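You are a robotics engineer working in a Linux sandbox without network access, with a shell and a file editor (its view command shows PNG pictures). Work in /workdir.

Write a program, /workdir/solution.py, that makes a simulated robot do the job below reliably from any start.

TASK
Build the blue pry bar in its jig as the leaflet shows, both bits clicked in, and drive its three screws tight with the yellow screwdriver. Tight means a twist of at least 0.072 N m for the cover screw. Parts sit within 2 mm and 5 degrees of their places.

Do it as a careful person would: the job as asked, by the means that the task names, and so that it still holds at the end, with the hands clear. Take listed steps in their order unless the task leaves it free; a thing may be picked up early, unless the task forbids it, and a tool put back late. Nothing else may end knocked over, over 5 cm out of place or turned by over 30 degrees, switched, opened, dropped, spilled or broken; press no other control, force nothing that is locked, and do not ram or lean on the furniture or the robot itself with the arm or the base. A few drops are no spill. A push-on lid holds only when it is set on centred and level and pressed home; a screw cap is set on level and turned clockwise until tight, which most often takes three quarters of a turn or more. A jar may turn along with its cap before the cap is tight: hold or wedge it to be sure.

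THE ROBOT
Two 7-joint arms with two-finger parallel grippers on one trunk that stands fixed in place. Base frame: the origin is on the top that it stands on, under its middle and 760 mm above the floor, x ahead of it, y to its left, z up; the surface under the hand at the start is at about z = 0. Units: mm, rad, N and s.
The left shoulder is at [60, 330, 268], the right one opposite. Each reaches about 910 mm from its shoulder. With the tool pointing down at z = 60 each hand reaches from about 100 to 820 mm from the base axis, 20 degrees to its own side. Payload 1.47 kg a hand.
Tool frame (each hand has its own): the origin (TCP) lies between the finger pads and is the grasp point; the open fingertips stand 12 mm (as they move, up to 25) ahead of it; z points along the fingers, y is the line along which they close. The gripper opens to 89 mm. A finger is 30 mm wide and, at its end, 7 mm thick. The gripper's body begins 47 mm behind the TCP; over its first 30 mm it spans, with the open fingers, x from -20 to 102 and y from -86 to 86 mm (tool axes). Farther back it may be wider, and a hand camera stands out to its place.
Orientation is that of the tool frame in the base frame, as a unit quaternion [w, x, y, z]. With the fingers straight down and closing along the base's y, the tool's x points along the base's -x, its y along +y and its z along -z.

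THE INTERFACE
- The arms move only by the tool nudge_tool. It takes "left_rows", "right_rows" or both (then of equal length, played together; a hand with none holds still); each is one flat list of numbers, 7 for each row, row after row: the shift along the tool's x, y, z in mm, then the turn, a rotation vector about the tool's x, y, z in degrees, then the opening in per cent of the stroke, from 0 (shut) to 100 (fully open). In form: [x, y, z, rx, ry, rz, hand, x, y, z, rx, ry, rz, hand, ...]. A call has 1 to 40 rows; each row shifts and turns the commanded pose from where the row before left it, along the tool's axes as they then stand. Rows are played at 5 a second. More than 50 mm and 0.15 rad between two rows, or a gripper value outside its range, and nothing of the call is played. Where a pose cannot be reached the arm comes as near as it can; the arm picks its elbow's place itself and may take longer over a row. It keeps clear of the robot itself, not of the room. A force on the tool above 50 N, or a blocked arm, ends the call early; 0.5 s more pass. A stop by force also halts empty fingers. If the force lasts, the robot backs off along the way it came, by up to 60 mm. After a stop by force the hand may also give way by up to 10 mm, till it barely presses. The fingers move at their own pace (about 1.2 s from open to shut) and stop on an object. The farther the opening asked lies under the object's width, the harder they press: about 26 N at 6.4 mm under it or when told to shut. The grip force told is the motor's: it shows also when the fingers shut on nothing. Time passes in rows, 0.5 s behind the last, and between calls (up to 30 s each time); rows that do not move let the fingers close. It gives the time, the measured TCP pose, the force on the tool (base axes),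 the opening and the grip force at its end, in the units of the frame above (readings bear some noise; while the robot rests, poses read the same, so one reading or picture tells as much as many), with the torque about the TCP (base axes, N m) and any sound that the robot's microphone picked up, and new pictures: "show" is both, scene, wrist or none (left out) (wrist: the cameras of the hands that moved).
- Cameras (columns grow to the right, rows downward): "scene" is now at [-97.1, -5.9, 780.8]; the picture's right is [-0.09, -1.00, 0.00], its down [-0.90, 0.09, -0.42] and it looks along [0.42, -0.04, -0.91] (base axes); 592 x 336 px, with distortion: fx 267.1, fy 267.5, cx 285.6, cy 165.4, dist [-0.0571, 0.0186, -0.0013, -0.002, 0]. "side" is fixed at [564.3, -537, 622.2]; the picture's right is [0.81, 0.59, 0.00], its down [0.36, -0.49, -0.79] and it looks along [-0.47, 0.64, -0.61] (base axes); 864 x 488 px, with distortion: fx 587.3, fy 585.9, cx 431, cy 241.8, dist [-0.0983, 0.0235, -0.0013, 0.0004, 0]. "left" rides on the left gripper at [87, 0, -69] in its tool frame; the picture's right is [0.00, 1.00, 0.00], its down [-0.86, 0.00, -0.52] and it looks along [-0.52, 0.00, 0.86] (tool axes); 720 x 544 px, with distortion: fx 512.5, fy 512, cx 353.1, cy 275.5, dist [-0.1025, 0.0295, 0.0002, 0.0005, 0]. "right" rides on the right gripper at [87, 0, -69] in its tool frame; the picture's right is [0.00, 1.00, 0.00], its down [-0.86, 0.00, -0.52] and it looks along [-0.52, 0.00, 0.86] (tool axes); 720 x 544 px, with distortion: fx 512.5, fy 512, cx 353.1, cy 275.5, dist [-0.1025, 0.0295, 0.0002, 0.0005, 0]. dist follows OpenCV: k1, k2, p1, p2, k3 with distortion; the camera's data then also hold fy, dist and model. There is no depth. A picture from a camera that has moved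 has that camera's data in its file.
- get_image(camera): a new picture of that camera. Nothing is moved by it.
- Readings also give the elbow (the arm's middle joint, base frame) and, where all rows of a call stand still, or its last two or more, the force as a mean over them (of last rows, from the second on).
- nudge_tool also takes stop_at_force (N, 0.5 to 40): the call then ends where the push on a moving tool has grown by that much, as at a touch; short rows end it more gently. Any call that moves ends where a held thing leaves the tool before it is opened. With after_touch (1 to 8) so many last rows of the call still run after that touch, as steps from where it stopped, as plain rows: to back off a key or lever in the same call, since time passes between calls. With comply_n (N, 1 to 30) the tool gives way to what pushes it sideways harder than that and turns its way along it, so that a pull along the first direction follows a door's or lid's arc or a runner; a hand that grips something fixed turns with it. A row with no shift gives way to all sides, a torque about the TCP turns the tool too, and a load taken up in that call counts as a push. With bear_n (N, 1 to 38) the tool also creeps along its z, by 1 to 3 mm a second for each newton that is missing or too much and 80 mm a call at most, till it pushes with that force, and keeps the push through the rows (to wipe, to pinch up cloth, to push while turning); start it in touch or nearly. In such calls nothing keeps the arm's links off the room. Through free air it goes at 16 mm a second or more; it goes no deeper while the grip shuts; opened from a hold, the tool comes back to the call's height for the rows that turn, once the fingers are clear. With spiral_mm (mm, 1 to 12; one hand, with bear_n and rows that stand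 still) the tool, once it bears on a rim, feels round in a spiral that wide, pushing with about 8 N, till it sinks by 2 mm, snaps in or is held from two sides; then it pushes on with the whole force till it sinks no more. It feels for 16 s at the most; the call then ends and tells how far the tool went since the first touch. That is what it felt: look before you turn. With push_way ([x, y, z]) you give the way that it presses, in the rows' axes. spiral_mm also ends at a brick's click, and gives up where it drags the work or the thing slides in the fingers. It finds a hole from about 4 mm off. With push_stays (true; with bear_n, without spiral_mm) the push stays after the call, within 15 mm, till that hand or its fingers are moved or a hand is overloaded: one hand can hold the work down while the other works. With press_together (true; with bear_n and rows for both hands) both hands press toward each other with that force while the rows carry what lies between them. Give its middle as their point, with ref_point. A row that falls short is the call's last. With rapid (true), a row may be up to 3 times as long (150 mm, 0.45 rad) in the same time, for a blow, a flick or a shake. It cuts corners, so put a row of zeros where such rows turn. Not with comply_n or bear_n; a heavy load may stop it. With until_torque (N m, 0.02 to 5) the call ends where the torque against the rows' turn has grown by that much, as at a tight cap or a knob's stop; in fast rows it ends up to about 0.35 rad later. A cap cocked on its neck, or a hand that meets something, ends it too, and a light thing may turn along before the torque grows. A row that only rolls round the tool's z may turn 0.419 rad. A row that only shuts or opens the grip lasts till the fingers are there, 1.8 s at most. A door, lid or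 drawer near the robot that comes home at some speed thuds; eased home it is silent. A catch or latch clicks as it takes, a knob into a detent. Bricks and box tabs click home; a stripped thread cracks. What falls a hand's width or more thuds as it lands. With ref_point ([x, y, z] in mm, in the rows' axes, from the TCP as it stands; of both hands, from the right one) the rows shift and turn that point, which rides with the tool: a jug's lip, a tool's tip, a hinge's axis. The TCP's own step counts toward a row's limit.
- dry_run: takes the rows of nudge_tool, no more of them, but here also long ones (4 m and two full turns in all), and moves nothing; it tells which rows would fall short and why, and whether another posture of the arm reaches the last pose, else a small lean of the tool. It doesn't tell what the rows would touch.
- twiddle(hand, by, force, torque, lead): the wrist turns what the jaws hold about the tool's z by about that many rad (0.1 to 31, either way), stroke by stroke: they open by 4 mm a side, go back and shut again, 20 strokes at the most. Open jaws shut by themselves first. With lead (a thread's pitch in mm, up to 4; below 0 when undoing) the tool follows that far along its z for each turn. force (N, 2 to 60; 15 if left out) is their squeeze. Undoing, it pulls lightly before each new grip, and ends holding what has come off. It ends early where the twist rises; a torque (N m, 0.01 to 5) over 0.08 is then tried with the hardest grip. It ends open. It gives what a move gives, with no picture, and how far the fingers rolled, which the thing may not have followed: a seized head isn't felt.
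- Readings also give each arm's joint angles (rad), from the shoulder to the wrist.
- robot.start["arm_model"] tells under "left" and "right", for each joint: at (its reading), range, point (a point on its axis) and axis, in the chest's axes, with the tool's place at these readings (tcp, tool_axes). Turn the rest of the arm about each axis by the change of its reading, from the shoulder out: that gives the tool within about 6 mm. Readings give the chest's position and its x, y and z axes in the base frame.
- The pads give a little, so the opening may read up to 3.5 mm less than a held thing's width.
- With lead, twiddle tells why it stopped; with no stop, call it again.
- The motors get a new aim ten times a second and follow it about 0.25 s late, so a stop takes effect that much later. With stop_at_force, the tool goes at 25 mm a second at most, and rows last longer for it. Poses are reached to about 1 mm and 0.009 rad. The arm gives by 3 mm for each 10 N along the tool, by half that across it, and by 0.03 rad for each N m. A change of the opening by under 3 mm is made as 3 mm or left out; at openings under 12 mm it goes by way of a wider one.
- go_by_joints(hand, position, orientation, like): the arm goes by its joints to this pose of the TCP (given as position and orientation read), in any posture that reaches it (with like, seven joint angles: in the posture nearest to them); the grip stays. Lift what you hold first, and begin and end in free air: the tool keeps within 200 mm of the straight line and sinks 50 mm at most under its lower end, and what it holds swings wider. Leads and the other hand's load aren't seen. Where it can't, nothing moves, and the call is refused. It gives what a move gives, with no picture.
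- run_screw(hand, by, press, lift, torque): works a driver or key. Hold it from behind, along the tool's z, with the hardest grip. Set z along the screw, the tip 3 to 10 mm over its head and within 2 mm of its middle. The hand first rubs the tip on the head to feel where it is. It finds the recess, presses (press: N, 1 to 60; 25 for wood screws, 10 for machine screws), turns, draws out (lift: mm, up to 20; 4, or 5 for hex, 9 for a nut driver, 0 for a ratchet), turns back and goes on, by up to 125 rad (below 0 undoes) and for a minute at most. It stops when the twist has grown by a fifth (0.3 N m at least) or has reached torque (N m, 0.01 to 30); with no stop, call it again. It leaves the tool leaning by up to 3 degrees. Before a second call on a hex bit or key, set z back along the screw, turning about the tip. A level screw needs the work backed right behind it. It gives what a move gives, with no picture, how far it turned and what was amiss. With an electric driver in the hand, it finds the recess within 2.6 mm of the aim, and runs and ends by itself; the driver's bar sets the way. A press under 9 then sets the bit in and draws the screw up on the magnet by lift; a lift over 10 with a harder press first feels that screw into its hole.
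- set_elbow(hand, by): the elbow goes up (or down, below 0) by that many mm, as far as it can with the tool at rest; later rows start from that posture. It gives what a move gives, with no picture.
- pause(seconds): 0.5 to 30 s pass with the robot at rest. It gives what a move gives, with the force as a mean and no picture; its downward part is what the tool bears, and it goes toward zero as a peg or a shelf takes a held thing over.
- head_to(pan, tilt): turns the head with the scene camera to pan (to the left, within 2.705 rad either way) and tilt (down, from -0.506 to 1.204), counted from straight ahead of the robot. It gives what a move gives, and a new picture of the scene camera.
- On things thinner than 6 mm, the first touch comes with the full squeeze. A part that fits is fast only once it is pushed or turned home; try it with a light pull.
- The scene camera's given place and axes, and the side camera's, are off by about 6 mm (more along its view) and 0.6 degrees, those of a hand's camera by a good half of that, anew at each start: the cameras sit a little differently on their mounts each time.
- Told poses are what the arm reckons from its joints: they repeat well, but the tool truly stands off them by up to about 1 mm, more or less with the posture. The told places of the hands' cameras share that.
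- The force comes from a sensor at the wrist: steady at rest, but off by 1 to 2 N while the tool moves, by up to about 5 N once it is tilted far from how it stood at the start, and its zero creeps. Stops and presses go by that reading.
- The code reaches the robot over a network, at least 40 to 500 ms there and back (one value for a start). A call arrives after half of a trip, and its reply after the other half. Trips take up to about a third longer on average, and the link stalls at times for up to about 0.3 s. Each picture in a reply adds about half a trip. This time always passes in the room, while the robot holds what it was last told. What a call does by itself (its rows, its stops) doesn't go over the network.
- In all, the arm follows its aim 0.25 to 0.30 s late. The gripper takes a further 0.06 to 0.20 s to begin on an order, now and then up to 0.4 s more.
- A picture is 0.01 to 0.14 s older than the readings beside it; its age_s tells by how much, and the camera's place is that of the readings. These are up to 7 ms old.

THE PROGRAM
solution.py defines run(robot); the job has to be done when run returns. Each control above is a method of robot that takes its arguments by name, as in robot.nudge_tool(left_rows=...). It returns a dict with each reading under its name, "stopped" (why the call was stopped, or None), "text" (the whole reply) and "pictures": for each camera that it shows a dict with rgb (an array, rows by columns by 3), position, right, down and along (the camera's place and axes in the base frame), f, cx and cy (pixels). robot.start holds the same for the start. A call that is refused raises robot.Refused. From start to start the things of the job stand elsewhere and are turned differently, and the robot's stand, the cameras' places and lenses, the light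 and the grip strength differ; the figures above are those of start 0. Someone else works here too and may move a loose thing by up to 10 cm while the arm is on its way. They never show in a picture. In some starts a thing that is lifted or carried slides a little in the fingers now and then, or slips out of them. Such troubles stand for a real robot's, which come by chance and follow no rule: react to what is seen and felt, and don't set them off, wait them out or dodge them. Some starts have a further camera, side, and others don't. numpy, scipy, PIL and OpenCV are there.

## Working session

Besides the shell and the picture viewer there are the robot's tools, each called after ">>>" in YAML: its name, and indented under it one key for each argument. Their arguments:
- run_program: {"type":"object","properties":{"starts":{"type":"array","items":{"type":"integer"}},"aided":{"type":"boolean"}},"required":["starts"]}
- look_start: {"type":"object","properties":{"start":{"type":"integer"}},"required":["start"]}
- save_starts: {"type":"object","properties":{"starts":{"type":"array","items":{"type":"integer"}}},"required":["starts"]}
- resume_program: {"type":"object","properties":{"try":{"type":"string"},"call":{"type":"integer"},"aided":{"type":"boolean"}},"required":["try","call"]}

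Start 0 reads:
time_s: 0.0
left_position: [405.8, 377.1, 329.1]
left_orientation: [-0.001, -0.001, 1.0, -0.001]
left_wrist_force: [0.0, 0.0, 0.0]
left_wrist_torque: [0.0, 0.0, 0.0]
left_finger_gap: 88.9
left_grip_force: 0.0
left_joint angles: [-0.799, -0.52, 0.508, 2.166, 0.246, 1.445, 2.761]
left_elbow: [5.0, 236.0, 544.9]
right_position: [388.8, -48.6, 316.6]
right_orientation: [0.0, 0.001, 1.0, 0.0]
right_wrist_force: [0.0, 0.0, 0.0]
right_wrist_torque: [0.0, 0.0, 0.0]
right_finger_gap: 88.9
right_grip_force: 0.1
right_joint angles: [0.586, -0.159, 0.112, 1.958, 0.017, 1.342, -2.449]
right_elbow: [61.0, -322.1, 565.9]
chest position: [-0.0, -0.0, 268.0]
chest axes: [[1.0, -0.0002, 0.0], [0.0002, 1.0, 0.0], [0.0, 0.0, 1.0]]
head pan, tilt: [-0.094, 1.133]
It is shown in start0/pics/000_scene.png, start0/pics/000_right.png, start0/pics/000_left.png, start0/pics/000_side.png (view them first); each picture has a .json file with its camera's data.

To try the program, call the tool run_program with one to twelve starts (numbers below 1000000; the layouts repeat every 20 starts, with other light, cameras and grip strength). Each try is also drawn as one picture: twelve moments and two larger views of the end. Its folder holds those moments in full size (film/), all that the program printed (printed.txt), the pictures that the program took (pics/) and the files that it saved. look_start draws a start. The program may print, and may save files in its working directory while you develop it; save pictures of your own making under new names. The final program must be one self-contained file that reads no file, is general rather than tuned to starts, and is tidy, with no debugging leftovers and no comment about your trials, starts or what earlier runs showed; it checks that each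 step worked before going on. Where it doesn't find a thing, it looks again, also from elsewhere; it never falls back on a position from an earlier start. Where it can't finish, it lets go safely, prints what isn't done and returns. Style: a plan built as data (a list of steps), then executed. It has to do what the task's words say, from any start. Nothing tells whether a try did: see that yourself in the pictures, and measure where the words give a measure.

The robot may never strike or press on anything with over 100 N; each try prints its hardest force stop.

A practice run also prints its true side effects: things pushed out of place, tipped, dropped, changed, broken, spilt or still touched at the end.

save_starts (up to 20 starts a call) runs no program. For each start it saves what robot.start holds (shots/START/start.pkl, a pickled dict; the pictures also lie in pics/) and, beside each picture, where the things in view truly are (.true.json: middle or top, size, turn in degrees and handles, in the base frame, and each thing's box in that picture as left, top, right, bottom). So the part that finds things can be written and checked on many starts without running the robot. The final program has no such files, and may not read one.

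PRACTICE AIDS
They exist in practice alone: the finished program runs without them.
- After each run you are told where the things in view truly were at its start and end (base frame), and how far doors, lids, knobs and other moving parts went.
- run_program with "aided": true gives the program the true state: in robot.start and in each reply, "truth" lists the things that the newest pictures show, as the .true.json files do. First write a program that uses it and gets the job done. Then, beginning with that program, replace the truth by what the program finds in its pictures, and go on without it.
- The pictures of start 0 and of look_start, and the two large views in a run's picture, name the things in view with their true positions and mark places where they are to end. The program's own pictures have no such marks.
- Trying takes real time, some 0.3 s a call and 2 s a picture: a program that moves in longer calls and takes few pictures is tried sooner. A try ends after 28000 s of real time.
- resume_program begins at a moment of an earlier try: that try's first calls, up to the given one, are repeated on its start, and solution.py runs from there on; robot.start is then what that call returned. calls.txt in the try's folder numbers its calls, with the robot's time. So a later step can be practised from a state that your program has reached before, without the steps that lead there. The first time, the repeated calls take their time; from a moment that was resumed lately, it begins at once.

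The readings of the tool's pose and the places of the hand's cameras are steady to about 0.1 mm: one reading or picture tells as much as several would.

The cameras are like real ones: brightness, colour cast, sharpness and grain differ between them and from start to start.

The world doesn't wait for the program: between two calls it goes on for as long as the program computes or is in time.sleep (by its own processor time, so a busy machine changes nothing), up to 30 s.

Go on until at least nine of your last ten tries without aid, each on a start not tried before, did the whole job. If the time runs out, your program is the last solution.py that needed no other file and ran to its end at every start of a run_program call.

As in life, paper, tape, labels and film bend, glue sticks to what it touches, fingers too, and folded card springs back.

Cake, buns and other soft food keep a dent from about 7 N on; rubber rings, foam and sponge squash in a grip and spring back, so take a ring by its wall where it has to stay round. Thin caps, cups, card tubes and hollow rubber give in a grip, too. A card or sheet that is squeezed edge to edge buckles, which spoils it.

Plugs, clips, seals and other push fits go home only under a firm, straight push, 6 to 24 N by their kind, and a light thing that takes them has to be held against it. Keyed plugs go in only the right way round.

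```bash
cd /workdir; ls -laR . | head -60; cat start0/pics/*.json; nproc; python3 -V; free -g
```

```text
.:
total 16
drwxr-xr-x  4 agent agent 4096 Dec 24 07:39 .
drwxr-xr-x 22 root  root  4096 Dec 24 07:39 ..
drwxr-xr-x  2 agent agent 4096 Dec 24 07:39 pics
drwxr-xr-x  3 agent agent 4096 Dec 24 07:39 start0

./pics:
total 8
drwxr-xr-x 2 agent agent 4096 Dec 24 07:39 .
drwxr-xr-x 4 agent agent 4096 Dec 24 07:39 ..

./start0:
total 12
drwxr-xr-x 3 agent agent 4096 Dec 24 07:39 .
drwxr-xr-x 4 agent agent 4096 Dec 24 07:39 ..
drwxr-xr-x 2 agent agent 4096 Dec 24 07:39 pics

./start0/pics:
total 1896
drwxr-xr-x 2 agent agent   4096 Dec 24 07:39 .
drwxr-xr-x 3 agent agent   4096 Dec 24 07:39 ..
-rw-r--r-- 1 agent agent    271 Jan  1  1970 000_left.json
-rw-r--r-- 1 agent agent 474694 Jan  1  1970 000_left.png
-rw-r--r-- 1 agent agent    270 Jan  1  1970 000_right.json
-rw-r--r-- 1 agent agent 508447 Jan  1  1970 000_right.png
-rw-r--r-- 1 agent agent    273 Jan  1  1970 000_scene.json
-rw-r--r-- 1 agent agent 329933 Jan  1  1970 000_scene.png
-rw-r--r-- 1 agent agent    274 Jan  1  1970 000_side.json
-rw-r--r-- 1 agent agent 594396 Jan  1  1970 000_side.png
{"position": [317.6, 377.8, 399.1], "right": [0.0009, 1.0, -0.0019], "down": [0.8566, 0.0002, 0.5159], "along": [0.5159, -0.0021, -0.8566], "f": 512.5, "cx": 353.1, "cy": 275.5, "fy": 512.0, "dist": [-0.1025, 0.0295, 0.0002, 0.0005, 0], "model": "radial", "age_s": 0.029}{"position": [301.7, -48.9, 385.6], "right": [0.0028, 1.0, -0.0005], "down": [0.855, -0.0021, 0.5187], "along": [0.5187, -0.0019, -0.855], "f": 512.5, "cx": 353.1, "cy": 275.5, "fy": 512.0, "dist": [-0.1025, 0.0295, 0.0002, 0.0005, 0], "model": "radial", "age_s": 0.049}{"position": [-97.1, -5.9, 780.8], "right": [-0.0939, -0.9956, 0.0], "down": [-0.9018,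 0.085, -0.4236], "along": [0.4218, -0.0398, -0.9058], "f": 267.1, "cx": 285.6, "cy": 165.4, "fy": 267.5, "dist": [-0.0571, 0.0186, -0.0013, -0.002, 0], "model": "radial", "age_s": 0.043}{"position": [564.3, -537.0, 622.2], "right": [0.8065, 0.5912, 0.0], "down": [0.3596, -0.4905, -0.7938], "along": [-0.4693, 0.6402, -0.6082], "f": 587.3, "cx": 431.0, "cy": 241.8, "fy": 585.9, "dist": [-0.0983, 0.0235, -0.0013, 0.0004, 0], "model": "radial", "age_s": 0.035}2
Python 3.13.15
               total        used        free      shared  buff/cache   available
Mem:               3           0           3           0           0           3
Swap:              0           0           0
```

View /workdir/start0/pics/000_scene.png

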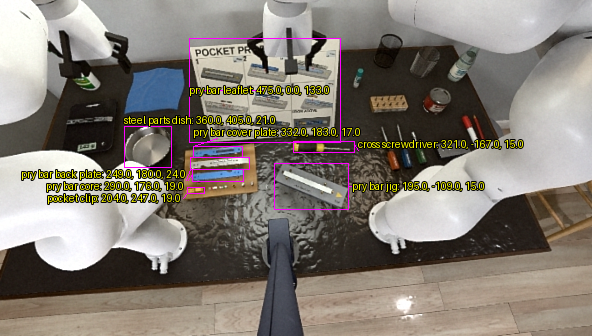

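View /workdir/start0/pics/000_right.png

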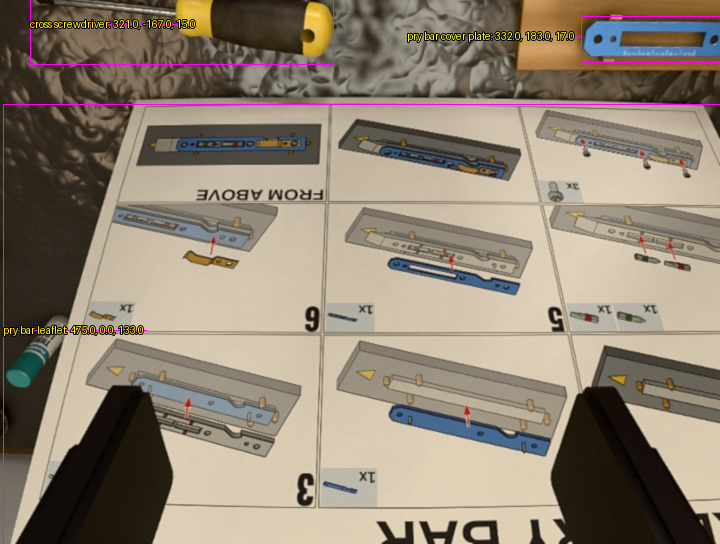

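View /workdir/start0/pics/000_left.png

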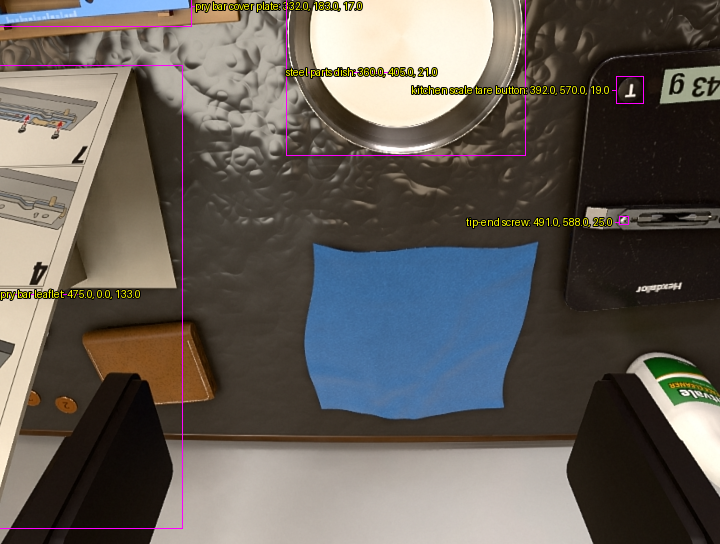

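View /workdir/start0/pics/000_side.png

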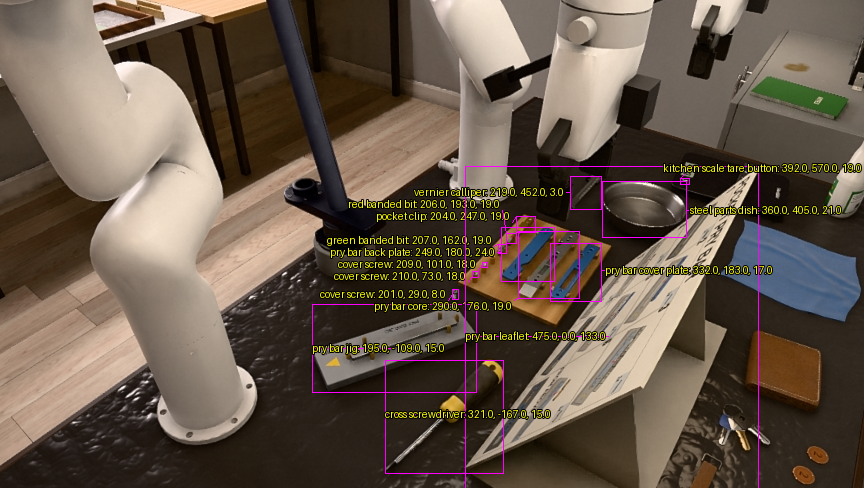

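>>> save_starts:
  starts: [0,1,2,3,4,5,6,7,8,9,10,11,12,13,14,15,16,17,18,19]

```text
shots/0: start.pkl, pics/000_scene.true.json, pics/000_right.true.json, pics/000_left.true.json, pics/000_side.true.json
shots/1: start.pkl, pics/000_scene.true.json, pics/000_right.true.json, pics/000_left.true.json, pics/000_side.true.json
shots/2: start.pkl, pics/000_scene.true.json, pics/000_right.true.json, pics/000_left.true.json, pics/000_side.true.json
shots/3: start.pkl, pics/000_scene.true.json, pics/000_right.true.json, pics/000_left.true.json, pics/000_side.true.json
shots/4: start.pkl, pics/000_scene.true.json, pics/000_right.true.json, pics/000_left.true.json, pics/000_side.true.json
shots/5: start.pkl, pics/000_scene.true.json, pics/000_right.true.json, pics/000_left.true.json, pics/000_side.true.json
shots/6: start.pkl, pics/000_scene.true.json, pics/000_right.true.json, pics/000_left.true.json, pics/000_side.true.json
shots/7: start.pkl, pics/000_scene.true.json, pics/000_right.true.json, pics/000_left.true.json, pics/000_side.true.json
shots/8: start.pkl, pics/000_scene.true.json, pics/000_right.true.json, pics/000_left.true.json, pics/000_side.true.json
shots/9: start.pkl, pics/000_scene.true.json, pics/000_right.true.json, pics/000_left.true.json, pics/000_side.true.json
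shots/10: start.pkl, pics/000_scene.true.json, pics/000_right.true.json, pics/000_left.true.json, pics/000_side.true.json
shots/11: start.pkl, pics/000_scene.true.json, pics/000_right.true.json, pics/000_left.true.json, pics/000_side.true.json
shots/12: start.pkl, pics/000_scene.true.json, pics/000_right.true.json, pics/000_left.true.json, pics/000_side.true.json
shots/13: start.pkl, pics/000_scene.true.json, pics/000_right.true.json, pics/000_left.true.json, pics/000_side.true.json
shots/14: start.pkl, pics/000_scene.true.json, pics/000_right.true.json, pics/000_left.true.json, pics/000_side.true.json
shots/15: start.pkl, pics/000_scene.true.json, pics/000_right.true.json, pics/000_left.true.json, pics/000_side.true.json
shots/16: start.pkl, pics/000_scene.true.json, pics/000_right.true.json, pics/000_left.true.json, pics/000_side.true.json
shots/17: start.pkl, pics/000_scene.true.json, pics/000_right.true.json, pics/000_left.true.json, pics/000_side.true.json
shots/18: start.pkl, pics/000_scene.true.json, pics/000_right.true.json, pics/000_left.true.json, pics/000_side.true.json
shots/19: start.pkl, pics/000_scene.true.json, pics/000_right.true.json, pics/000_left.true.json, pics/000_side.true.json
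```

```bash
cd /workdir; ls shots/0 shots/0/pics; cat shots/0/pics/*.true.json | head -c 9000; python3 -c "
import pickle
d=pickle.load(open('shots/0/start.pkl','rb'))
for k,v in d.items():
    if k=='pictures':
        for c,p in v.items(): print(c,{a:(b if a!='rgb' else b.shape) for a,b in p.items()})
    else: print(k,repr(v)[:3000])
"
```

```text
shots/0:
pics
start.pkl

shots/0/pics:
000_left.json
000_left.png
000_left.true.json
000_right.json
000_right.png
000_right.true.json
000_scene.json
000_scene.png
000_scene.true.json
000_side.json
000_side.png
000_side.true.json
{"time_s": 0.0, "things": [{"name": "pry bar jig", "centre": [195.0, -109.0, 15.0], "size": [220.0, 66.0, 29.0], "yaw": -118.0, "tilt": 0, "foot_top_z": [0.0, 29.0]}, {"name": "pry bar back plate", "centre": [249.0, 180.0, 24.0], "size": [159.0, 22.0, 15.0], "yaw": 92.0, "tilt": 0, "foot_top_z": [16.0, 31.0]}, {"name": "pry bar core", "centre": [290.0, 176.0, 19.0], "size": [186.0, 22.0, 6.0], "yaw": -88.0, "tilt": 0, "foot_top_z": [16.0, 22.0]}, {"name": "pry bar cover plate", "centre": [332.0, 183.0, 17.0], "size": [159.0, 22.0, 3.0], "yaw": -88.0, "tilt": 0, "foot_top_z": [16.0, 19.0], "box": [-14, -11, 191, 26]}, {"name": "pocket clip", "centre": [204.0, 247.0, 19.0], "size": [53.0, 12.0, 6.0], "yaw": -88.0, "tilt": 0, "foot_top_z": [16.0, 22.0]}, {"name": "red banded bit", "centre": [206.0, 193.0, 19.0], "size": [25.0, 7.0, 6.0], "yaw": -88.0, "tilt": 0, "foot_top_z": [16.0, 22.0]}, {"name": "green banded bit", "centre": [207.0, 162.0, 19.0], "size": [25.0, 7.0, 6.0], "yaw": -88.0, "tilt": 0, "foot_top_z": [16.0, 22.0]}, {"name": "cover screw", "centre": [201.0, 29.0, 8.0], "size": [9.0, 9.0, 16.0], "yaw": -154.0, "tilt": 0, "foot_top_z": [0.0, 16.0]}, {"name": "cover screw", "centre": [209.0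, 101.0, 18.0], "size": [9.0, 9.0, 16.0], "yaw": -88.0, "tilt": 0, "foot_top_z": [10.0, 26.0]}, {"name": "cover screw", "centre": [210.0, 73.0, 18.0], "size": [9.0, 9.0, 16.0], "yaw": -88.0, "tilt": 0, "foot_top_z": [10.0, 26.0]}, {"name": "pry bar leaflet", "centre": [475.0, 0.0, 133.0], "size": [420.0, 193.0, 265.0], "yaw": -90.0, "tilt": 0, "foot_top_z": [0.0, 265.0], "box": [-16, 65, 182, 528]}, {"name": "steel parts dish", "centre": [360.0, 405.0, 21.0], "size": [150.0, 146.0, 42.0], "yaw": -90.0, "tilt": 0, "foot_top_z": [0.0, 42.0], "box": [286, -14, 525, 155]}, {"name": "cross screwdriver", "centre": [321.0, -167.0, 15.0], "size": [204.0, 34.0, 31.0], "yaw": -97.0, "tilt": 0, "foot_top_z": [0.0, 31.0], "handles": [[328.0, -111.0, 15.0]]}, {"name": "kitchen scale tare button", "centre": [392.0, 570.0, 19.0], "handles": [[392.0, 570.0, 21.0]], "moves": "slides", "axis": [0.0, 0.0, -1.0], "now": -0.0, "shut_open": [0.0, 2.0], "box": [616, 76, 643, 103]}, {"name": "tip-end screw", "centre": [491.0, 588.0, 25.0], "size": [7.0, 7.0, 9.0], "yaw": -88.0, "tilt": 0, "foot_top_z": [21.0, 30.0], "box": [619, 216, 628, 224]}, {"name": "vernier calliper", "centre": [219.0, 452.0, 3.0], "size": [164.0, 47.0, 3.0], "yaw": -90.0, "tilt": 1, "foot_top_z": [0.0, 7.0]}]}{"time_s": 0.0, "things": [{"name": "pry bar jig", "centre": [195.0, -109.0, 15.0], "size": [220.0, 66.0, 29.0], "yaw": -118.0, "tilt": 0, "foot_top_z": [0.0, 29.0]}, {"name": "pry bar back plate", "centre": [249.0, 180.0, 24.0], "size": [159.0, 22.0, 15.0], "yaw": 92.0, "tilt": 0, "foot_top_z": [16.0, 31.0]}, {"name": "pry bar core", "centre": [290.0, 176.0, 19.0], "size": [186.0, 22.0, 6.0], "yaw": -88.0, "tilt": 0, "foot_top_z": [16.0, 22.0]}, {"name": "pry bar cover plate", "centre": [332.0, 183.0, 17.0], "size":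 [159.0, 22.0, 3.0], "yaw": -88.0, "tilt": 0, "foot_top_z": [16.0, 19.0], "box": [581, 16, 723, 62]}, {"name": "pocket clip", "centre": [204.0, 247.0, 19.0], "size": [53.0, 12.0, 6.0], "yaw": -88.0, "tilt": 0, "foot_top_z": [16.0, 22.0]}, {"name": "red banded bit", "centre": [206.0, 193.0, 19.0], "size": [25.0, 7.0, 6.0], "yaw": -88.0, "tilt": 0, "foot_top_z": [16.0, 22.0]}, {"name": "green banded bit", "centre": [207.0, 162.0, 19.0], "size": [25.0, 7.0, 6.0], "yaw": -88.0, "tilt": 0, "foot_top_z": [16.0, 22.0]}, {"name": "cover screw", "centre": [201.0, 29.0, 8.0], "size": [9.0, 9.0, 16.0], "yaw": -154.0, "tilt": 0, "foot_top_z": [0.0, 16.0]}, {"name": "cover screw", "centre": [209.0, 101.0, 18.0], "size": [9.0, 9.0, 16.0], "yaw": -88.0, "tilt": 0, "foot_top_z": [10.0, 26.0]}, {"name": "cover screw", "centre": [210.0, 73.0, 18.0], "size": [9.0, 9.0, 16.0], "yaw": -88.0, "tilt": 0, "foot_top_z": [10.0, 26.0]}, {"name": "pry bar leaflet", "centre": [475.0, 0.0, 133.0], "size": [420.0, 193.0, 265.0], "yaw": -90.0, "tilt": 0, "foot_top_z": [0.0, 265.0], "box": [3, 104, 725, 555]}, {"name": "steel parts dish", "centre": [360.0, 405.0, 21.0], "size": [150.0, 146.0, 42.0], "yaw": -90.0, "tilt": 0, "foot_top_z": [0.0, 42.0]}, {"name": "cross screwdriver", "centre": [321.0, -167.0, 15.0], "size": [204.0, 34.0, 31.0], "yaw": -97.0, "tilt": 0, "foot_top_z": [0.0, 31.0], "handles": [[328.0, -111.0, 15.0]], "box": [30, -14, 333, 64]}, {"name": "kitchen scale tare button", "centre": [392.0, 570.0, 19.0], "handles": [[392.0, 570.0, 21.0]], "moves": "slides", "axis": [0.0, 0.0, -1.0], "now": -0.0, "shut_open": [0.0, 2.0]}, {"name": "tip-end screw", "centre": [491.0, 588.0, 25.0], "size": [7.0, 7.0, 9.0], "yaw": -88.0, "tilt": 0, "foot_top_z": [21.0, 30.0]}, {"name": "vernier calliper",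 "centre": [219.0, 452.0, 3.0], "size": [164.0, 47.0, 3.0], "yaw": -90.0, "tilt": 1, "foot_top_z": [0.0, 7.0]}]}{"time_s": 0.0, "things": [{"name": "pry bar jig", "centre": [195.0, -109.0, 15.0], "size": [220.0, 66.0, 29.0], "yaw": -118.0, "tilt": 0, "foot_top_z": [0.0, 29.0], "box": [274, 163, 348, 209]}, {"name": "pry bar back plate", "centre": [249.0, 180.0, 24.0], "size": [159.0, 22.0, 15.0], "yaw": 92.0, "tilt": 0, "foot_top_z": [16.0, 31.0], "box": [192, 169, 243, 181]}, {"name": "pry bar core", "centre": [290.0, 176.0, 19.0], "size": [186.0, 22.0, 6.0], "yaw": -88.0, "tilt": 0, "foot_top_z": [16.0, 22.0], "box": [190, 157, 249, 169]}, {"name": "pry bar cover plate", "centre": [332.0, 183.0, 17.0], "size": [159.0, 22.0, 3.0], "yaw": -88.0, "tilt": 0, "foot_top_z": [16.0, 19.0], "box": [193, 146, 242, 157]}, {"name": "pocket clip", "centre": [204.0, 247.0, 19.0], "size": [53.0, 12.0, 6.0], "yaw": -88.0, "tilt": 0, "foot_top_z": [16.0, 22.0], "box": [187, 187, 204, 193]}, {"name": "red banded bit", "centre": [206.0, 193.0, 19.0], "size": [25.0, 7.0, 6.0], "yaw": -88.0, "tilt": 0, "foot_top_z": [16.0, 22.0]}, {"name": "green banded bit", "centre": [207.0, 162.0, 19.0], "size": [25.0, 7.0, 6.0], "yaw": -88.0, "tilt": 0, "foot_top_z": [16.0, 22.0]}, {"name": "cover screw", "centre": [201.0, 29.0, 8.0], "size": [9.0, 9.0, 16.0], "yaw": -154.0, "tilt": 0, "foot_top_z": [0.0, 16.0]}, {"name": "cover screw", "centre": [209.0, 101.0, 18.0], "size": [9.0, 9.0, 16.0], "yaw": -88.0, "tilt": 0, "foot_top_z": [10.0, 26.0]}, {"name": "cover screw", "centre": [210.0, 73.0, 18.0], "size": [9.0, 9.0, 16.0], "yaw": -88.0, "tilt": 0, "foot_top_z": [10.0, 26.0]}, {"name": "pry bar leaflet", "centre": [475.0, 0.0, 133.0], "size": [420.0, 193.0, 265.0], "yaw": -90.0, "tilt": 0, "foot_top_z":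 [0.0, 265.0], "box": [189, 38, 340, 142]}, {"name": "steel parts dish", "centre": [360.0, 405.0, 21.0], "size": [150.0, 146.0, 42.0], "yaw": -90.0, "tilt": 0, "foot_top_z": [0.0, 42.0], "box": [124, 126, 171, 167]}, {"name": "cross screwdriver", "centre": [321.0, -167.0, 15.0], "size": [204.0, 34.0, 31.0], "yaw": -97.0, "tilt": 0, "foot_top_z": [0.0, 31.0], "handles": [[328.0, -111.0, 15.0]], "box": [293, 141, 354, 152]}, {"name": "kitchen scale tare button", "centre": [392.0, 570.0, 19.0], "handles": [[392.0, 570.0, 21.0]], "moves": "slides", "axis": [0.0, 0.0, -1.0], "now": -0.0, "shut_open": [0.0, 2.0]}, {"name": "tip-end screw", "centre": [491.0, 588.0, 25.0], "size": [7.0, 7.0, 9.0], "yaw": -88.0, "tilt": 0, "foot_top_z": [21.0, 30.0]}, {"name": "vernier calliper", "centre": [219.0, 452.0, 3.0], "size": [164.0, 47.0, 3.0], "yaw": -90.0, "tilt": 1, "foot_top_z": [0.0, 7.0]}]}{"time_s": 0.0, "things": [{"name": "pry bar jig", "centre": [195.0, -109.0, 15.0], "size": [220.0, 66.0, 29.0], "yaw": -118.0, "tilt": 0, "foot_top_z": [0.0, 29.0], "box": [312, 304, 476, 392]}, {"name": "pry bar back plate", "centre": [249.0, 180.0, 24.0], "size": [159.0, 22.0, 15.0], "yaw": 92.0, "tilt": 0, "foot_top_z": [16.0, 31.0], "box": [501, 227, 554, 281]}, {"name": "pry bar core", "centre": [290.0, 176.0, 19.0], "size": [186.0, 22.0, 6.0], "yaw": -88.0, "tilt": 0, "foot_top_z": [16.0, 22.0], "box": [518, 231, 579, 298]}, {"name": "pry bar cover plate", "centre": [332.0, 183.0, 17.0], "size": [159.0, 22.0, 3.0], "yaw": -88.0, "tilt": 0, "foot_top_z": [16.0, 19.0], "box": [550, 243, 601, 301]}, {"name": "pocket clip", "centre": [204.0, 247.0, 19.0], "size": [53.0, 12.0, 6.0], "yaw": -88.0, "tilt": 0, "foot_top_z": [16.0, 22.0], "box": [516, 216, 535, 232]}, {"name": "red banded bit", "centre":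 [206.0, 193.0, 19.0], "size": [25.0, 7.0, 6.0], "yaw": -88.0, "tilt": 0, "foot_top_z": [16.0, 22.0], "box": [506, 233, 516, 243]}, {"name": "green banded bit", "centre": [207.0, 162.0, 19.0], "size": [25.0, 7.0, 6.0], "yaw": -88.0, "tilt": 0, "foot_top_z": [16.0, 22.0], "box": [498, 244, 506, 253]}, {"name": "cover screw", "centre": [201.0, 29.0, 8.0], "size": [9.0, 9.0, 16.0], "yaw": -154.0, "tilt": 0, "foot_top_z": [0.0, 16.0], "box": [452, 289, 458, 299]}, {"name": "cover screw", "centre": [209.0, 101.0, 18.0], "size": [9.0, 9.0, 16.0], "yaw": -88.0, "tilt": stopped None
text 'time_s: 0.0\nleft_position: [405.8, 377.1, 329.1]\nleft_orientation: [-0.001, -0.001, 1.0, -0.001]\nleft_wrist_force: [0.0, 0.0, 0.0]\nleft_wrist_torque: [0.0, 0.0, 0.0]\nleft_finger_gap: 88.9\nleft_grip_force: 0.0\nleft_joint angles: [-0.799, -0.52, 0.508, 2.166, 0.246, 1.445, 2.761]\nleft_elbow: [5.0, 236.0, 544.9]\nright_position: [388.8, -48.6, 316.6]\nright_orientation: [0.0, 0.001, 1.0, 0.0]\nright_wrist_force: [0.0, 0.0, 0.0]\nright_wrist_torque: [0.0, 0.0, 0.0]\nright_finger_gap: 88.9\nright_grip_force: 0.1\nright_joint angles: [0.586, -0.159, 0.112, 1.958, 0.017, 1.342, -2.449]\nright_elbow: [61.0, -322.1, 565.9]\nchest position: [-0.0, -0.0, 268.0]\nchest axes: [[1.0, -0.0002, 0.0], [0.0002, 1.0, 0.0], [0.0, 0.0, 1.0]]\nhead pan, tilt: [-0.094, 1.133]'
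time_s 0.0
left_position [405.8, 377.1, 329.1]
left_orientation [-0.001, -0.001, 1.0, -0.001]
left_wrist_force [0.0, 0.0, 0.0]
left_wrist_torque [0.0, 0.0, 0.0]
left_finger_gap 88.9
left_grip_force 0.0
left_joint angles [-0.799, -0.52, 0.508, 2.166, 0.246, 1.445, 2.761]
left_elbow [5.0, 236.0, 544.9]
right_position [388.8, -48.6, 316.6]
right_orientation [0.0, 0.001, 1.0, 0.0]
right_wrist_force [0.0, 0.0, 0.0]
right_wrist_torque [0.0, 0.0, 0.0]
right_finger_gap 88.9
right_grip_force 0.1
right_joint angles [0.586, -0.159, 0.112, 1.958, 0.017, 1.342, -2.449]
right_elbow [61.0, -322.1, 565.9]
chest position [-0.0, -0.0, 268.0]
chest axes [[1.0, -0.0002, 0.0], [0.0002, 1.0, 0.0], [0.0, 0.0, 1.0]]
head pan, tilt [-0.094, 1.133]
scene {'position': array([-97.1,  -5.9, 780.8]), 'right': array([-0.0939, -0.9956,  0.    ]), 'down': array([-0.9018,  0.085 , -0.4236]), 'along': array([ 0.4218, -0.0398, -0.9058]), 'f': 267.1, 'cx': 285.6, 'cy': 165.4, 'fy': 267.5, 'dist': array([-0.0571,  0.0186, -0.0013, -0.002 ,  0.    ]), 'model': 'radial', 'age_s': 0.043, 'rgb': (336, 592, 3)}
right {'position': array([301.7, -48.9, 385.6]), 'right': array([ 2.8e-03,  1.0e+00, -5.0e-04]), 'down': array([ 0.855 , -0.0021,  0.5187]), 'along': array([ 0.5187, -0.0019, -0.855 ]), 'f': 512.5, 'cx': 353.1, 'cy': 275.5, 'fy': 512.0, 'dist': array([-0.1025,  0.0295,  0.0002,  0.0005,  0.    ]), 'model': 'radial', 'age_s': 0.049, 'rgb': (544, 720, 3)}
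left {'position': array([317.6, 377.8, 399.1]), 'right': array([ 9.0e-04,  1.0e+00, -1.9e-03]), 'down': array([8.566e-01, 2.000e-04, 5.159e-01]), 'along': array([ 0.5159, -0.0021, -0.8566]), 'f': 512.5, 'cx': 353.1, 'cy': 275.5, 'fy': 512.0, 'dist': array([-0.1025,  0.0295,  0.0002,  0.0005,  0.    ]), 'model': 'radial', 'age_s': 0.029, 'rgb': (544, 720, 3)}
side {'position': array([ 564.3, -537. ,  622.2]), 'right': array([0.8065, 0.5912, 0.    ]), 'down': array([ 0.3596, -0.4905, -0.7938]), 'along': array([-0.4693,  0.6402, -0.6082]), 'f': 587.3, 'cx': 431.0, 'cy': 241.8, 'fy': 585.9, 'dist': array([-0.0983,  0.0235, -0.0013,  0.0004,  0.    ]), 'model': 'radial', 'age_s': 0.035, 'rgb': (488, 864, 3)}
arm_model {'left': {'at': [-0.80006, -0.52028, 0.50772, 2.16648, 0.24627, 1.44583, 2.76041], 'range': [[-3.05433, 3.05433], [-2.02458, 2.05949], [-3.05433, 3.05433], [-0.05236, 3.15905], [-3.05433, 3.05433], [-1.65806, 3.10669], [-3.05433, 3.05433]], 'point': [[60.0, 330.0, 0.0], [60.0, 330.0, 0.0], [-41.5, 225.5, 254.3], [4.6, 236.3, 277.1], [335.7, 349.1, 308.0], [335.7, 349.1, 308.0], [406.0, 377.3, 210.8]], 'axis': [[0.0, 0.0, -1.0], [-0.7175, 0.6966, 0.0], [0.3463, 0.3567, -0.8677], [-0.3331, 0.9114, 0.2417], [-0.9202, -0.3701, 0.1273], [-0.3731, 0.9278, -0.0001], [0.0024, 0.001, 1.0]], 'slides': [False, False, False, False, False, False, False], 'tcp': [405.6, 377.2, 61.0], 'tool_axes': [[-1.0, -0.0011, 0.0024], [-0.0012, 1.0, -0.001], [-0.0024, -0.001, -1.0]]}, 'right': {'at': [0.58626, -0.1597, 0.11188, 1.95808, 0.01798, 1.34181, -2.44817], 'range': [[-3.05433, 3.05433], [-2.02458, 2.05949], [-3.05433, 3.05433], [-0.05236, 3.15905], [-3.05433, 3.05433], [-1.65806, 3.10669], [-3.05433, 3.05433]], 'point': [[60.0, -330.0, 0.0], [60.0, -330.0, 0.0], [21.2, -355.8, 289.3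], [60.9, -322.4, 297.6], [330.2, -97.1, 295.5], [330.2, -97.1, 295.5], [388.7, -48.5, 198.5]], 'axis': [[0.0, 0.0, 1.0], [-0.5533, 0.833, 0.0], [-0.1324, -0.088, 0.9873], [-0.6416, 0.7668, -0.0177], [0.7495, 0.622, -0.2266], [-0.6386, 0.7695, -0.0002], [0.0005, 0.0001, -1.0]], 'slides': [False, False, False, False, False, False, False], 'tcp': [388.8, -48.5, 48.7], 'tool_axes': [[-1.0, 0.0008, -0.0005], [0.0008, 1.0, 0.0001], [0.0005, 0.0001, -1.0]]}}
```

```bash
cd /workdir; python3 -c "
import json,os,pickle
for s in range(20):
    t=json.load(open(f'shots/{s}/pics/000_scene.true.json'))['things']
    d=pickle.load(open(f'shots/{s}/start.pkl','rb'))
    print('---',s,list(d['pictures']), d['left_position'],d['right_position'], d['head pan, tilt'])
    print('  '+' | '.join('%s %s y%d%s'%(x['name'].replace('pry bar ','').replace('banded ',''),','.join('%d'%c for c in x['centre']),x.get('yaw',0),(' t%d'%x['tilt'] if x.get('tilt') else '')) for x in t if any(k in x['name'] for k in ['pry','clip','bit','cover','screwdriver','dish'])))
"
python3 -c "
from PIL import Image
ims=[Image.open(f'/workdir/shots/{s}/pics/000_scene.png') for s in range(20)]
W,H=ims[0].size
for k in range(2):
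    m=Image.new('RGB',(W*3,H*4))
    for i,im in enumerate(ims[k*10:k*10+10]): m.paste(im,((i%3)*W,(i//3)*H))
    m.save(f'/tmp/m{k}.png')
print([i.size for i in ims])
"
```

```text
--- 0 ['scene', 'right', 'left', 'side'] [405.8, 377.1, 329.1] [388.8, -48.6, 316.6] [-0.094, 1.133]
  jig 195,-109,15 y-118 | back plate 249,180,24 y92 | core 290,176,19 y-88 | cover plate 332,183,17 y-88 | pocket clip 204,247,19 y-88 | red bit 206,193,19 y-88 | green bit 207,162,19 y-88 | cover screw 201,29,8 y-154 | cover screw 209,101,18 y-88 | cover screw 210,73,18 y-88 | leaflet 475,0,133 y-90 | steel parts dish 360,405,21 y-90 | cross screwdriver 321,-167,15 y-97
--- 1 ['scene', 'right', 'left', 'side'] [447.9, 115.2, 273.2] [423.2, -282.2, 249.5] [0.007, 1.119]
  jig 235,-200,15 y-90 | back plate 333,129,27 y99 | core 287,69,19 y-90 | cover plate 329,75,17 y-90 | pocket clip 203,144,19 y-90 | red bit 203,90,19 y-90 | green bit 203,59,19 y-90 | cover screw 203,26,18 y-90 | cover screw 203,-2,18 y-90 | cover screw 202,-30,18 y-90 | leaflet 475,-100,133 y-90 | cross screwdriver 337,-257,15 y-86 | size eight star bit 472,-482,23 y0 t90
--- 2 ['scene', 'right', 'left', 'side'] [370.6, 125.9, 343.5] [428.3, -250.9, 283.7] [-0.283, 1.161]
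  jig 198,-257,15 y-90 | back plate 247,93,24 y-92 | core 289,86,19 y-92 | cover plate 331,90,17 y-92 | pocket clip 207,163,19 y-92 | red bit 205,109,19 y-92 | green bit 204,78,19 y-92 | cover screw 218,-71,8 y-38 | cover screw 202,17,18 y-92 | cover screw 202,-11,18 y-92 | leaflet 475,-100,133 y-90 | cross screwdriver 302,-266,15 y-102 | size eight star bit 472,-482,23 y0 t90
--- 3 ['scene', 'right', 'left', 'side'] [438.9, 418.1, 314.7] [462.1, -28.0, 299.5] [-0.063, 1.014]
  jig 195,-146,15 y-87 | back plate 242,185,24 y-94 | core 284,177,19 y-94 | cover plate 326,180,17 y-94 | pocket clip 205,257,19 y-94 | red bit 201,203,19 y-94 | green bit 199,172,19 y-94 | cover screw 194,33,8 y-161 | cover screw 195,111,18 y-94 | cover screw 193,83,18 y-94 | leaflet 475,0,133 y-90 | steel parts dish 360,405,21 y-90 | cross screwdriver 328,-163,15 y-83 | cross bit 443,615,24 y-103
--- 4 ['scene', 'right', 'left', 'side'] [461.7, -32.0, 286.1] [377.9, -383.7, 341.9] [-0.201, 1.199]
  jig 185,-250,15 y-90 | back plate 181,39,24 y-88 | core 224,35,19 y-88 | cover plate 265,42,17 y-88 | pocket clip 137,106,19 y-88 | red bit 139,52,19 y-88 | green bit 140,21,19 y-88 | cover screw 147,-109,8 y80 | cover screw 177,-118,8 y8 | cover screw 144,-68,18 y-88 | leaflet 412,-169,133 y-91 | cross screwdriver 280,-310,15 y-90 | size eight star bit 422,-532,23 y0 t90
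--- 5 ['scene', 'right', 'left', 'side'] [430.6, 169.7, 245.0] [340.9, -193.1, 351.8] [0.038, 1.066]
  jig 210,-197,15 y-84 | back plate 254,70,24 y-90 | core 296,65,19 y-90 | cover plate 338,71,17 y-90 | pocket clip 212,139,19 y-90 | red bit 212,85,19 y-90 | green bit 212,54,19 y-90 | cover screw 212,21,18 y-90 | cover screw 212,-7,18 y-90 | cover screw 212,-35,18 y-90 | steel parts dish 360,305,21 y-90 | leaflet 475,-100,133 y-90 | cross screwdriver 336,-262,15 y-90
--- 6 ['scene', 'right', 'left', 'side'] [459.6, 50.8, 248.3] [394.4, -341.8, 323.9] [-0.752, 1.201]
  jig 235,-250,15 y-90 | back plate 254,24,24 y-89 | core 296,20,19 y-89 | cover plate 338,27,17 y-89 | pocket clip 210,92,19 y-89 | red bit 212,38,19 y-89 | green bit 212,7,19 y-89 | cover screw 213,-26,18 y-89 | cover screw 214,-54,18 y-89 | cover screw 215,-82,18 y-89 | leaflet 475,-150,133 y-90 | cross screwdriver 309,-318,15 y-88 | steel parts dish 360,255,21 y-90
--- 7 ['scene', 'right', 'left', 'side'] [484.3, 445.7, 282.2] [455.6, -81.8, 272.6] [-0.391, 1.201]
  jig 206,-150,15 y-100 | back plate 242,164,24 y-92 | core 283,157,19 y-92 | cover plate 325,162,17 y-92 | pocket clip 202,234,19 y-92 | red bit 200,180,19 y-92 | green bit 199,149,19 y-92 | cover screw 198,116,18 y-92 | cover screw 197,88,18 y-92 | cover screw 196,60,18 y-92 | leaflet 475,0,133 y-90 | steel parts dish 360,405,21 y-90 | cross screwdriver 319,-170,15 y-103
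--- 8 ['scene', 'right', 'left', 'side'] [362.1, 148.4, 322.6] [403.5, -226.7, 272.9] [-0.162, 1.155]
  jig 218,-177,15 y-65 | back plate 254,70,24 y-90 | core 296,65,19 y-90 | cover plate 338,71,17 y-90 | pocket clip 212,139,19 y-90 | red bit 212,85,19 y-90 | green bit 212,54,19 y-90 | cover screw 212,21,18 y-90 | cover screw 212,-7,18 y-90 | cover screw 212,-35,18 y-90 | leaflet 475,-100,133 y-90 | cross screwdriver 331,-259,15 y-88 | steel parts dish 360,305,21 y-90
--- 9 ['scene', 'right', 'left', 'side'] [421.7, 191.1, 256.4] [432.3, -166.1, 261.6] [0.01, 1.129]
  jig 235,-200,15 y-90 | back plate 244,87,24 y-91 | core 286,81,19 y-91 | cover plate 328,85,17 y-91 | pocket clip 203,157,19 y-91 | red bit 202,103,19 y-91 | green bit 201,72,19 y-91 | cover screw 209,-70,8 y-4 | cover screw 200,11,18 y-91 | cover screw 199,-17,18 y-91 | leaflet 473,-118,133 y-90 | steel parts dish 360,305,21 y-90 | cross screwdriver 323,-266,15 y-97
--- 10 ['scene', 'right', 'left', 'side'] [507.4, -13.9, 249.9] [394.0, -505.7, 323.2] [-0.3, 1.091]
  jig 167,-279,15 y96 | back plate 196,19,24 y-94 t8 | core 246,-35,19 y-90 | cover plate 288,-30,17 y-90 | pocket clip 162,39,19 y-90 | red bit 162,-15,19 y-90 | green bit 162,-46,19 y-90 | cover screw 162,-79,18 y-90 | cover screw 162,-107,18 y-90 | cover screw 144,-146,16 y-70 | leaflet 425,-200,133 y-90 | size eight star bit 422,-582,23 y0 t90 | two millimetre hex bit 448,-582,23 y0 t90 | size ten star bit 422,-606,23 y0 t90
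--- 11 ['scene', 'right', 'left', 'side'] [438.8, 147.3, 284.8] [376.7, -268.9, 347.0] [-0.14, 1.079]
  jig 236,-222,15 y88 | back plate 335,50,27 y88 | core 296,65,19 y-90 | cover plate 338,70,17 y-90 | pocket clip 212,139,19 y-90 | red bit 212,85,19 y-90 | green bit 212,54,19 y-90 | cover screw 213,21,18 y-90 | cover screw 212,-7,18 y-90 | cover screw 212,-35,18 y-90 | leaflet 475,-100,133 y-90 | steel parts dish 360,305,21 y-90 | cross screwdriver 328,-261,15 y-90
--- 12 ['scene', 'right', 'left', 'side'] [389.2, 39.4, 302.8] [481.7, -396.2, 305.6] [-0.639, 1.096]
  jig 185,-250,15 y-90 | back plate 204,21,24 y-90 | core 246,15,19 y-90 | cover plate 288,21,17 y-90 | pocket clip 162,89,19 y-90 | red bit 162,35,19 y-90 | green bit 162,5,19 y-90 | cover screw 162,-29,18 y-90 | cover screw 162,-57,18 y-90 | cover screw 162,-85,18 y-90 | leaflet 425,-150,133 y-90 | two millimetre hex bit 448,-532,23 y0 t90 | size eight star bit 422,-532,23 y0 t90
--- 13 ['scene', 'right', 'left', 'side'] [409.5, 215.0, 265.5] [374.9, -113.8, 343.4] [0.22, 1.159]
  jig 235,-150,15 y-90 | back plate 238,118,24 y-85 | core 280,116,19 y-85 | cover plate 321,126,17 y-85 | pocket clip 190,183,19 y-85 | red bit 195,129,19 y-85 | green bit 197,98,19 y-85 | cover screw 200,65,18 y-85 | cover screw 203,37,18 y-85 | cover screw 206,9,18 y-85 | leaflet 475,-50,133 y-90 | steel parts dish 360,355,21 y-90 | cross screwdriver 327,-213,15 y-91
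--- 14 ['scene', 'right', 'left', 'side'] [428.6, 173.5, 287.2] [421.7, -192.3, 312.8] [0.012, 1.164]
  jig 254,-175,15 y-84 | back plate 190,259,8 y-173 | core 289,111,19 y-86 | cover plate 330,119,17 y-86 | pocket clip 200,179,19 y-86 | red bit 204,125,19 y-86 | green bit 206,94,19 y-86 | cover screw 208,61,18 y-86 | cover screw 210,33,18 y-86 | cover screw 196,-5,16 y-59 | leaflet 475,-50,133 y-90 | cross screwdriver 330,-210,15 y-90 | steel parts dish 360,355,21 y-90
--- 15 ['scene', 'right', 'left', 'side'] [465.8, 302.1, 274.1] [378.5, -100.5, 291.1] [-0.351, 1.052]
  jig 149,-192,15 y-89 | back plate 203,137,24 y-89 | core 246,133,19 y-89 | cover plate 287,140,17 y-89 | pocket clip 160,205,19 y-89 | red bit 161,151,19 y-89 | green bit 162,120,19 y-89 | cover screw 151,7,8 y151 | cover screw 163,59,18 y-89 | cover screw 164,31,18 y-89 | leaflet 425,-50,133 y-90 | steel parts dish 310,355,21 y-90 | cross screwdriver 258,-215,15 y-100
--- 16 ['scene', 'right', 'left', 'side'] [437.1, 387.9, 250.9] [457.6, -69.0, 258.3] [0.031, 1.18]
  jig 193,-170,15 y127 | back plate 248,175,24 y-87 | core 290,172,19 y-87 | cover plate 332,180,17 y-86 | pocket clip 202,241,19 y-87 | red bit 205,187,19 y-87 | green bit 207,156,19 y-87 | cover screw 209,123,18 y-87 | cover screw 211,95,18 y-87 | cover screw 200,41,8 y-23 | leaflet 475,0,133 y-90 | steel parts dish 360,405,21 y-90 | cross screwdriver 330,-160,15 y-90
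--- 17 ['scene', 'right', 'left', 'side'] [452.6, 95.8, 278.3] [385.0, -257.7, 351.4] [0.033, 1.131]
  jig 235,-200,15 y-90 | back plate 247,72,24 y-85 | core 289,71,19 y-85 | cover plate 330,80,17 y-85 | pocket clip 199,137,19 y-85 | red bit 204,84,19 y-85 | green bit 206,53,19 y-85 | cover screw 209,19,18 y-85 | cover screw 212,-8,18 y-85 | cover screw 214,-36,18 y-85 | leaflet 475,-100,133 y-90 | cross screwdriver 319,-263,15 y-85 | steel parts dish 360,305,21 y-90
--- 18 ['scene', 'right', 'left', 'side'] [459.6, 56.0, 267.5] [370.3, -277.3, 321.8] [-0.147, 1.143]
  jig 220,-265,15 y110 | back plate 253,69,24 y-90 | core 295,64,19 y-90 | cover plate 337,70,17 y-90 | pocket clip 211,138,19 y-90 | red bit 211,84,19 y-90 | green bit 211,53,19 y-90 | cover screw 211,19,18 y-90 | cover screw 211,-9,18 y-90 | cover screw 211,-37,18 y-90 | leaflet 475,-100,133 y-90 | cross screwdriver 334,-270,15 y-90
--- 19 ['scene', 'right', 'left', 'side'] [371.5, 334.5, 310.9] [462.5, -17.3, 322.4] [-0.309, 1.201]
  jig 187,-121,15 y154 | back plate 237,177,24 y-87 | core 279,174,19 y-87 | cover plate 321,182,17 y-87 | pocket clip 191,243,19 y-87 | red bit 194,189,19 y-87 | green bit 196,158,19 y-87 | cover screw 198,125,18 y-87 | cover screw 199,97,18 y-87 | cover screw 201,69,18 y-87 | leaflet 475,0,133 y-90 | steel parts dish 360,405,21 y-90 | cross screwdriver 330,-160,15 y-90
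[(592, 336), (592, 336), (592, 336), (592, 336), (592, 336), (592, 336), (592, 336), (592, 336), (592, 336), (592, 336), (592, 336), (592, 336), (592, 336), (592, 336), (592, 336), (592, 336), (592, 336), (592, 336), (592, 336), (592, 336)]
```

View /tmp/m0.png

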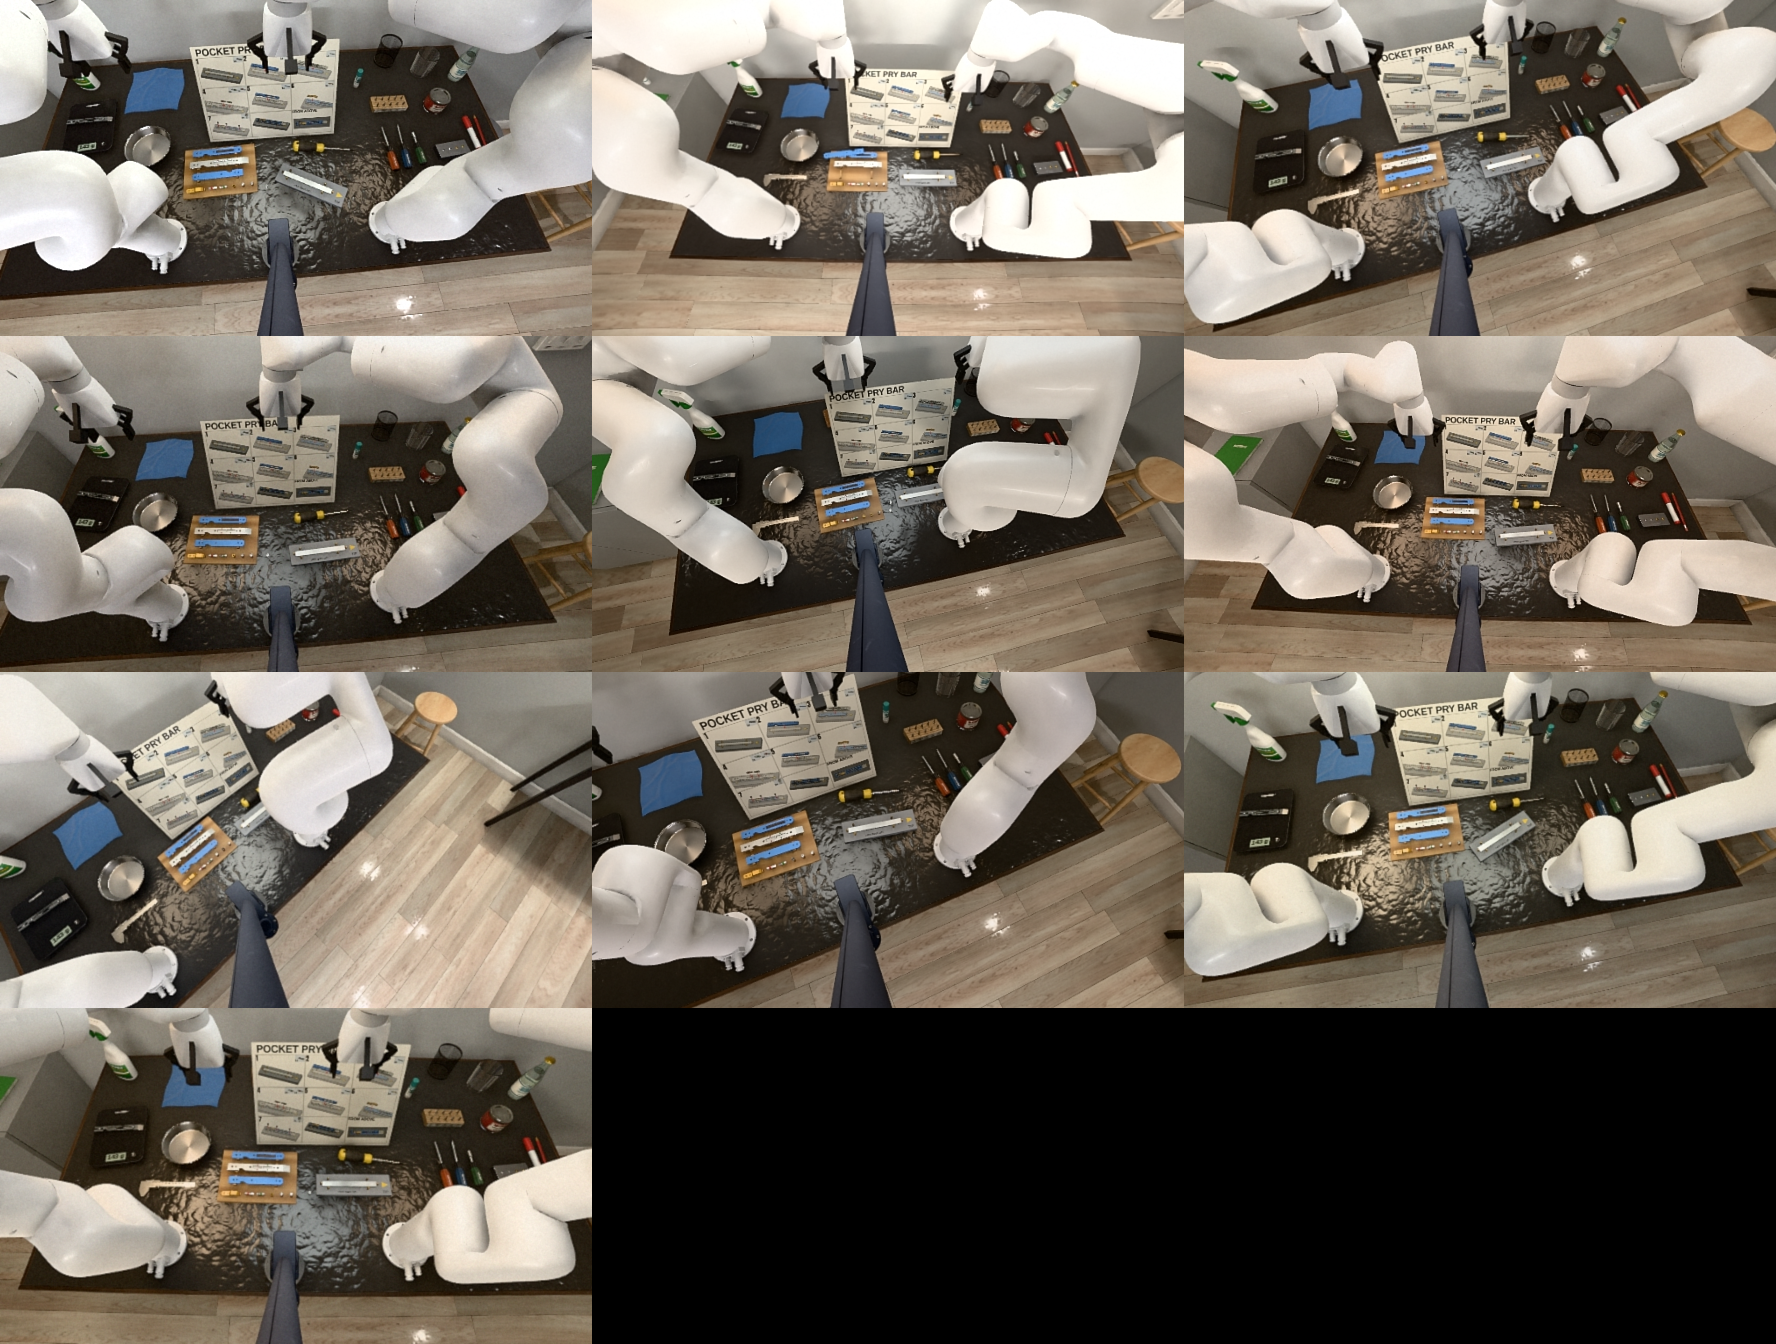

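```bash
cd /workdir; python3 -c "
from PIL import Image, ImageDraw
import json
m=Image.new('RGB',(1600,1350))
for i,s in enumerate([1,4,10,11,14,19]):
    im=Image.open(f'shots/{s}/pics/000_side.png')
    t=json.load(open(f'shots/{s}/pics/000_side.true.json'))['things']
    b=[x['box'] for x in t if 'box' in x and any(k in x['name'] for k in ['jig','plate','core','cover screw'])]
    cx=(min(x[0] for x in b)+max(x[2] for x in b))/2; cy=(min(x[1] for x in b)+max(x[3] for x in b))/2
    c=im.crop((int(cx-200),int(cy-112),int(cx+200),int(cy+113))).resize((800,450),Image.LANCZOS)
    ImageDraw.Draw(c).text((5,5),str(s))
    m.paste(c,((i%2)*800,(i//2)*450))
m.save('/tmp/a.png')
"
```

```text
(no output)
```

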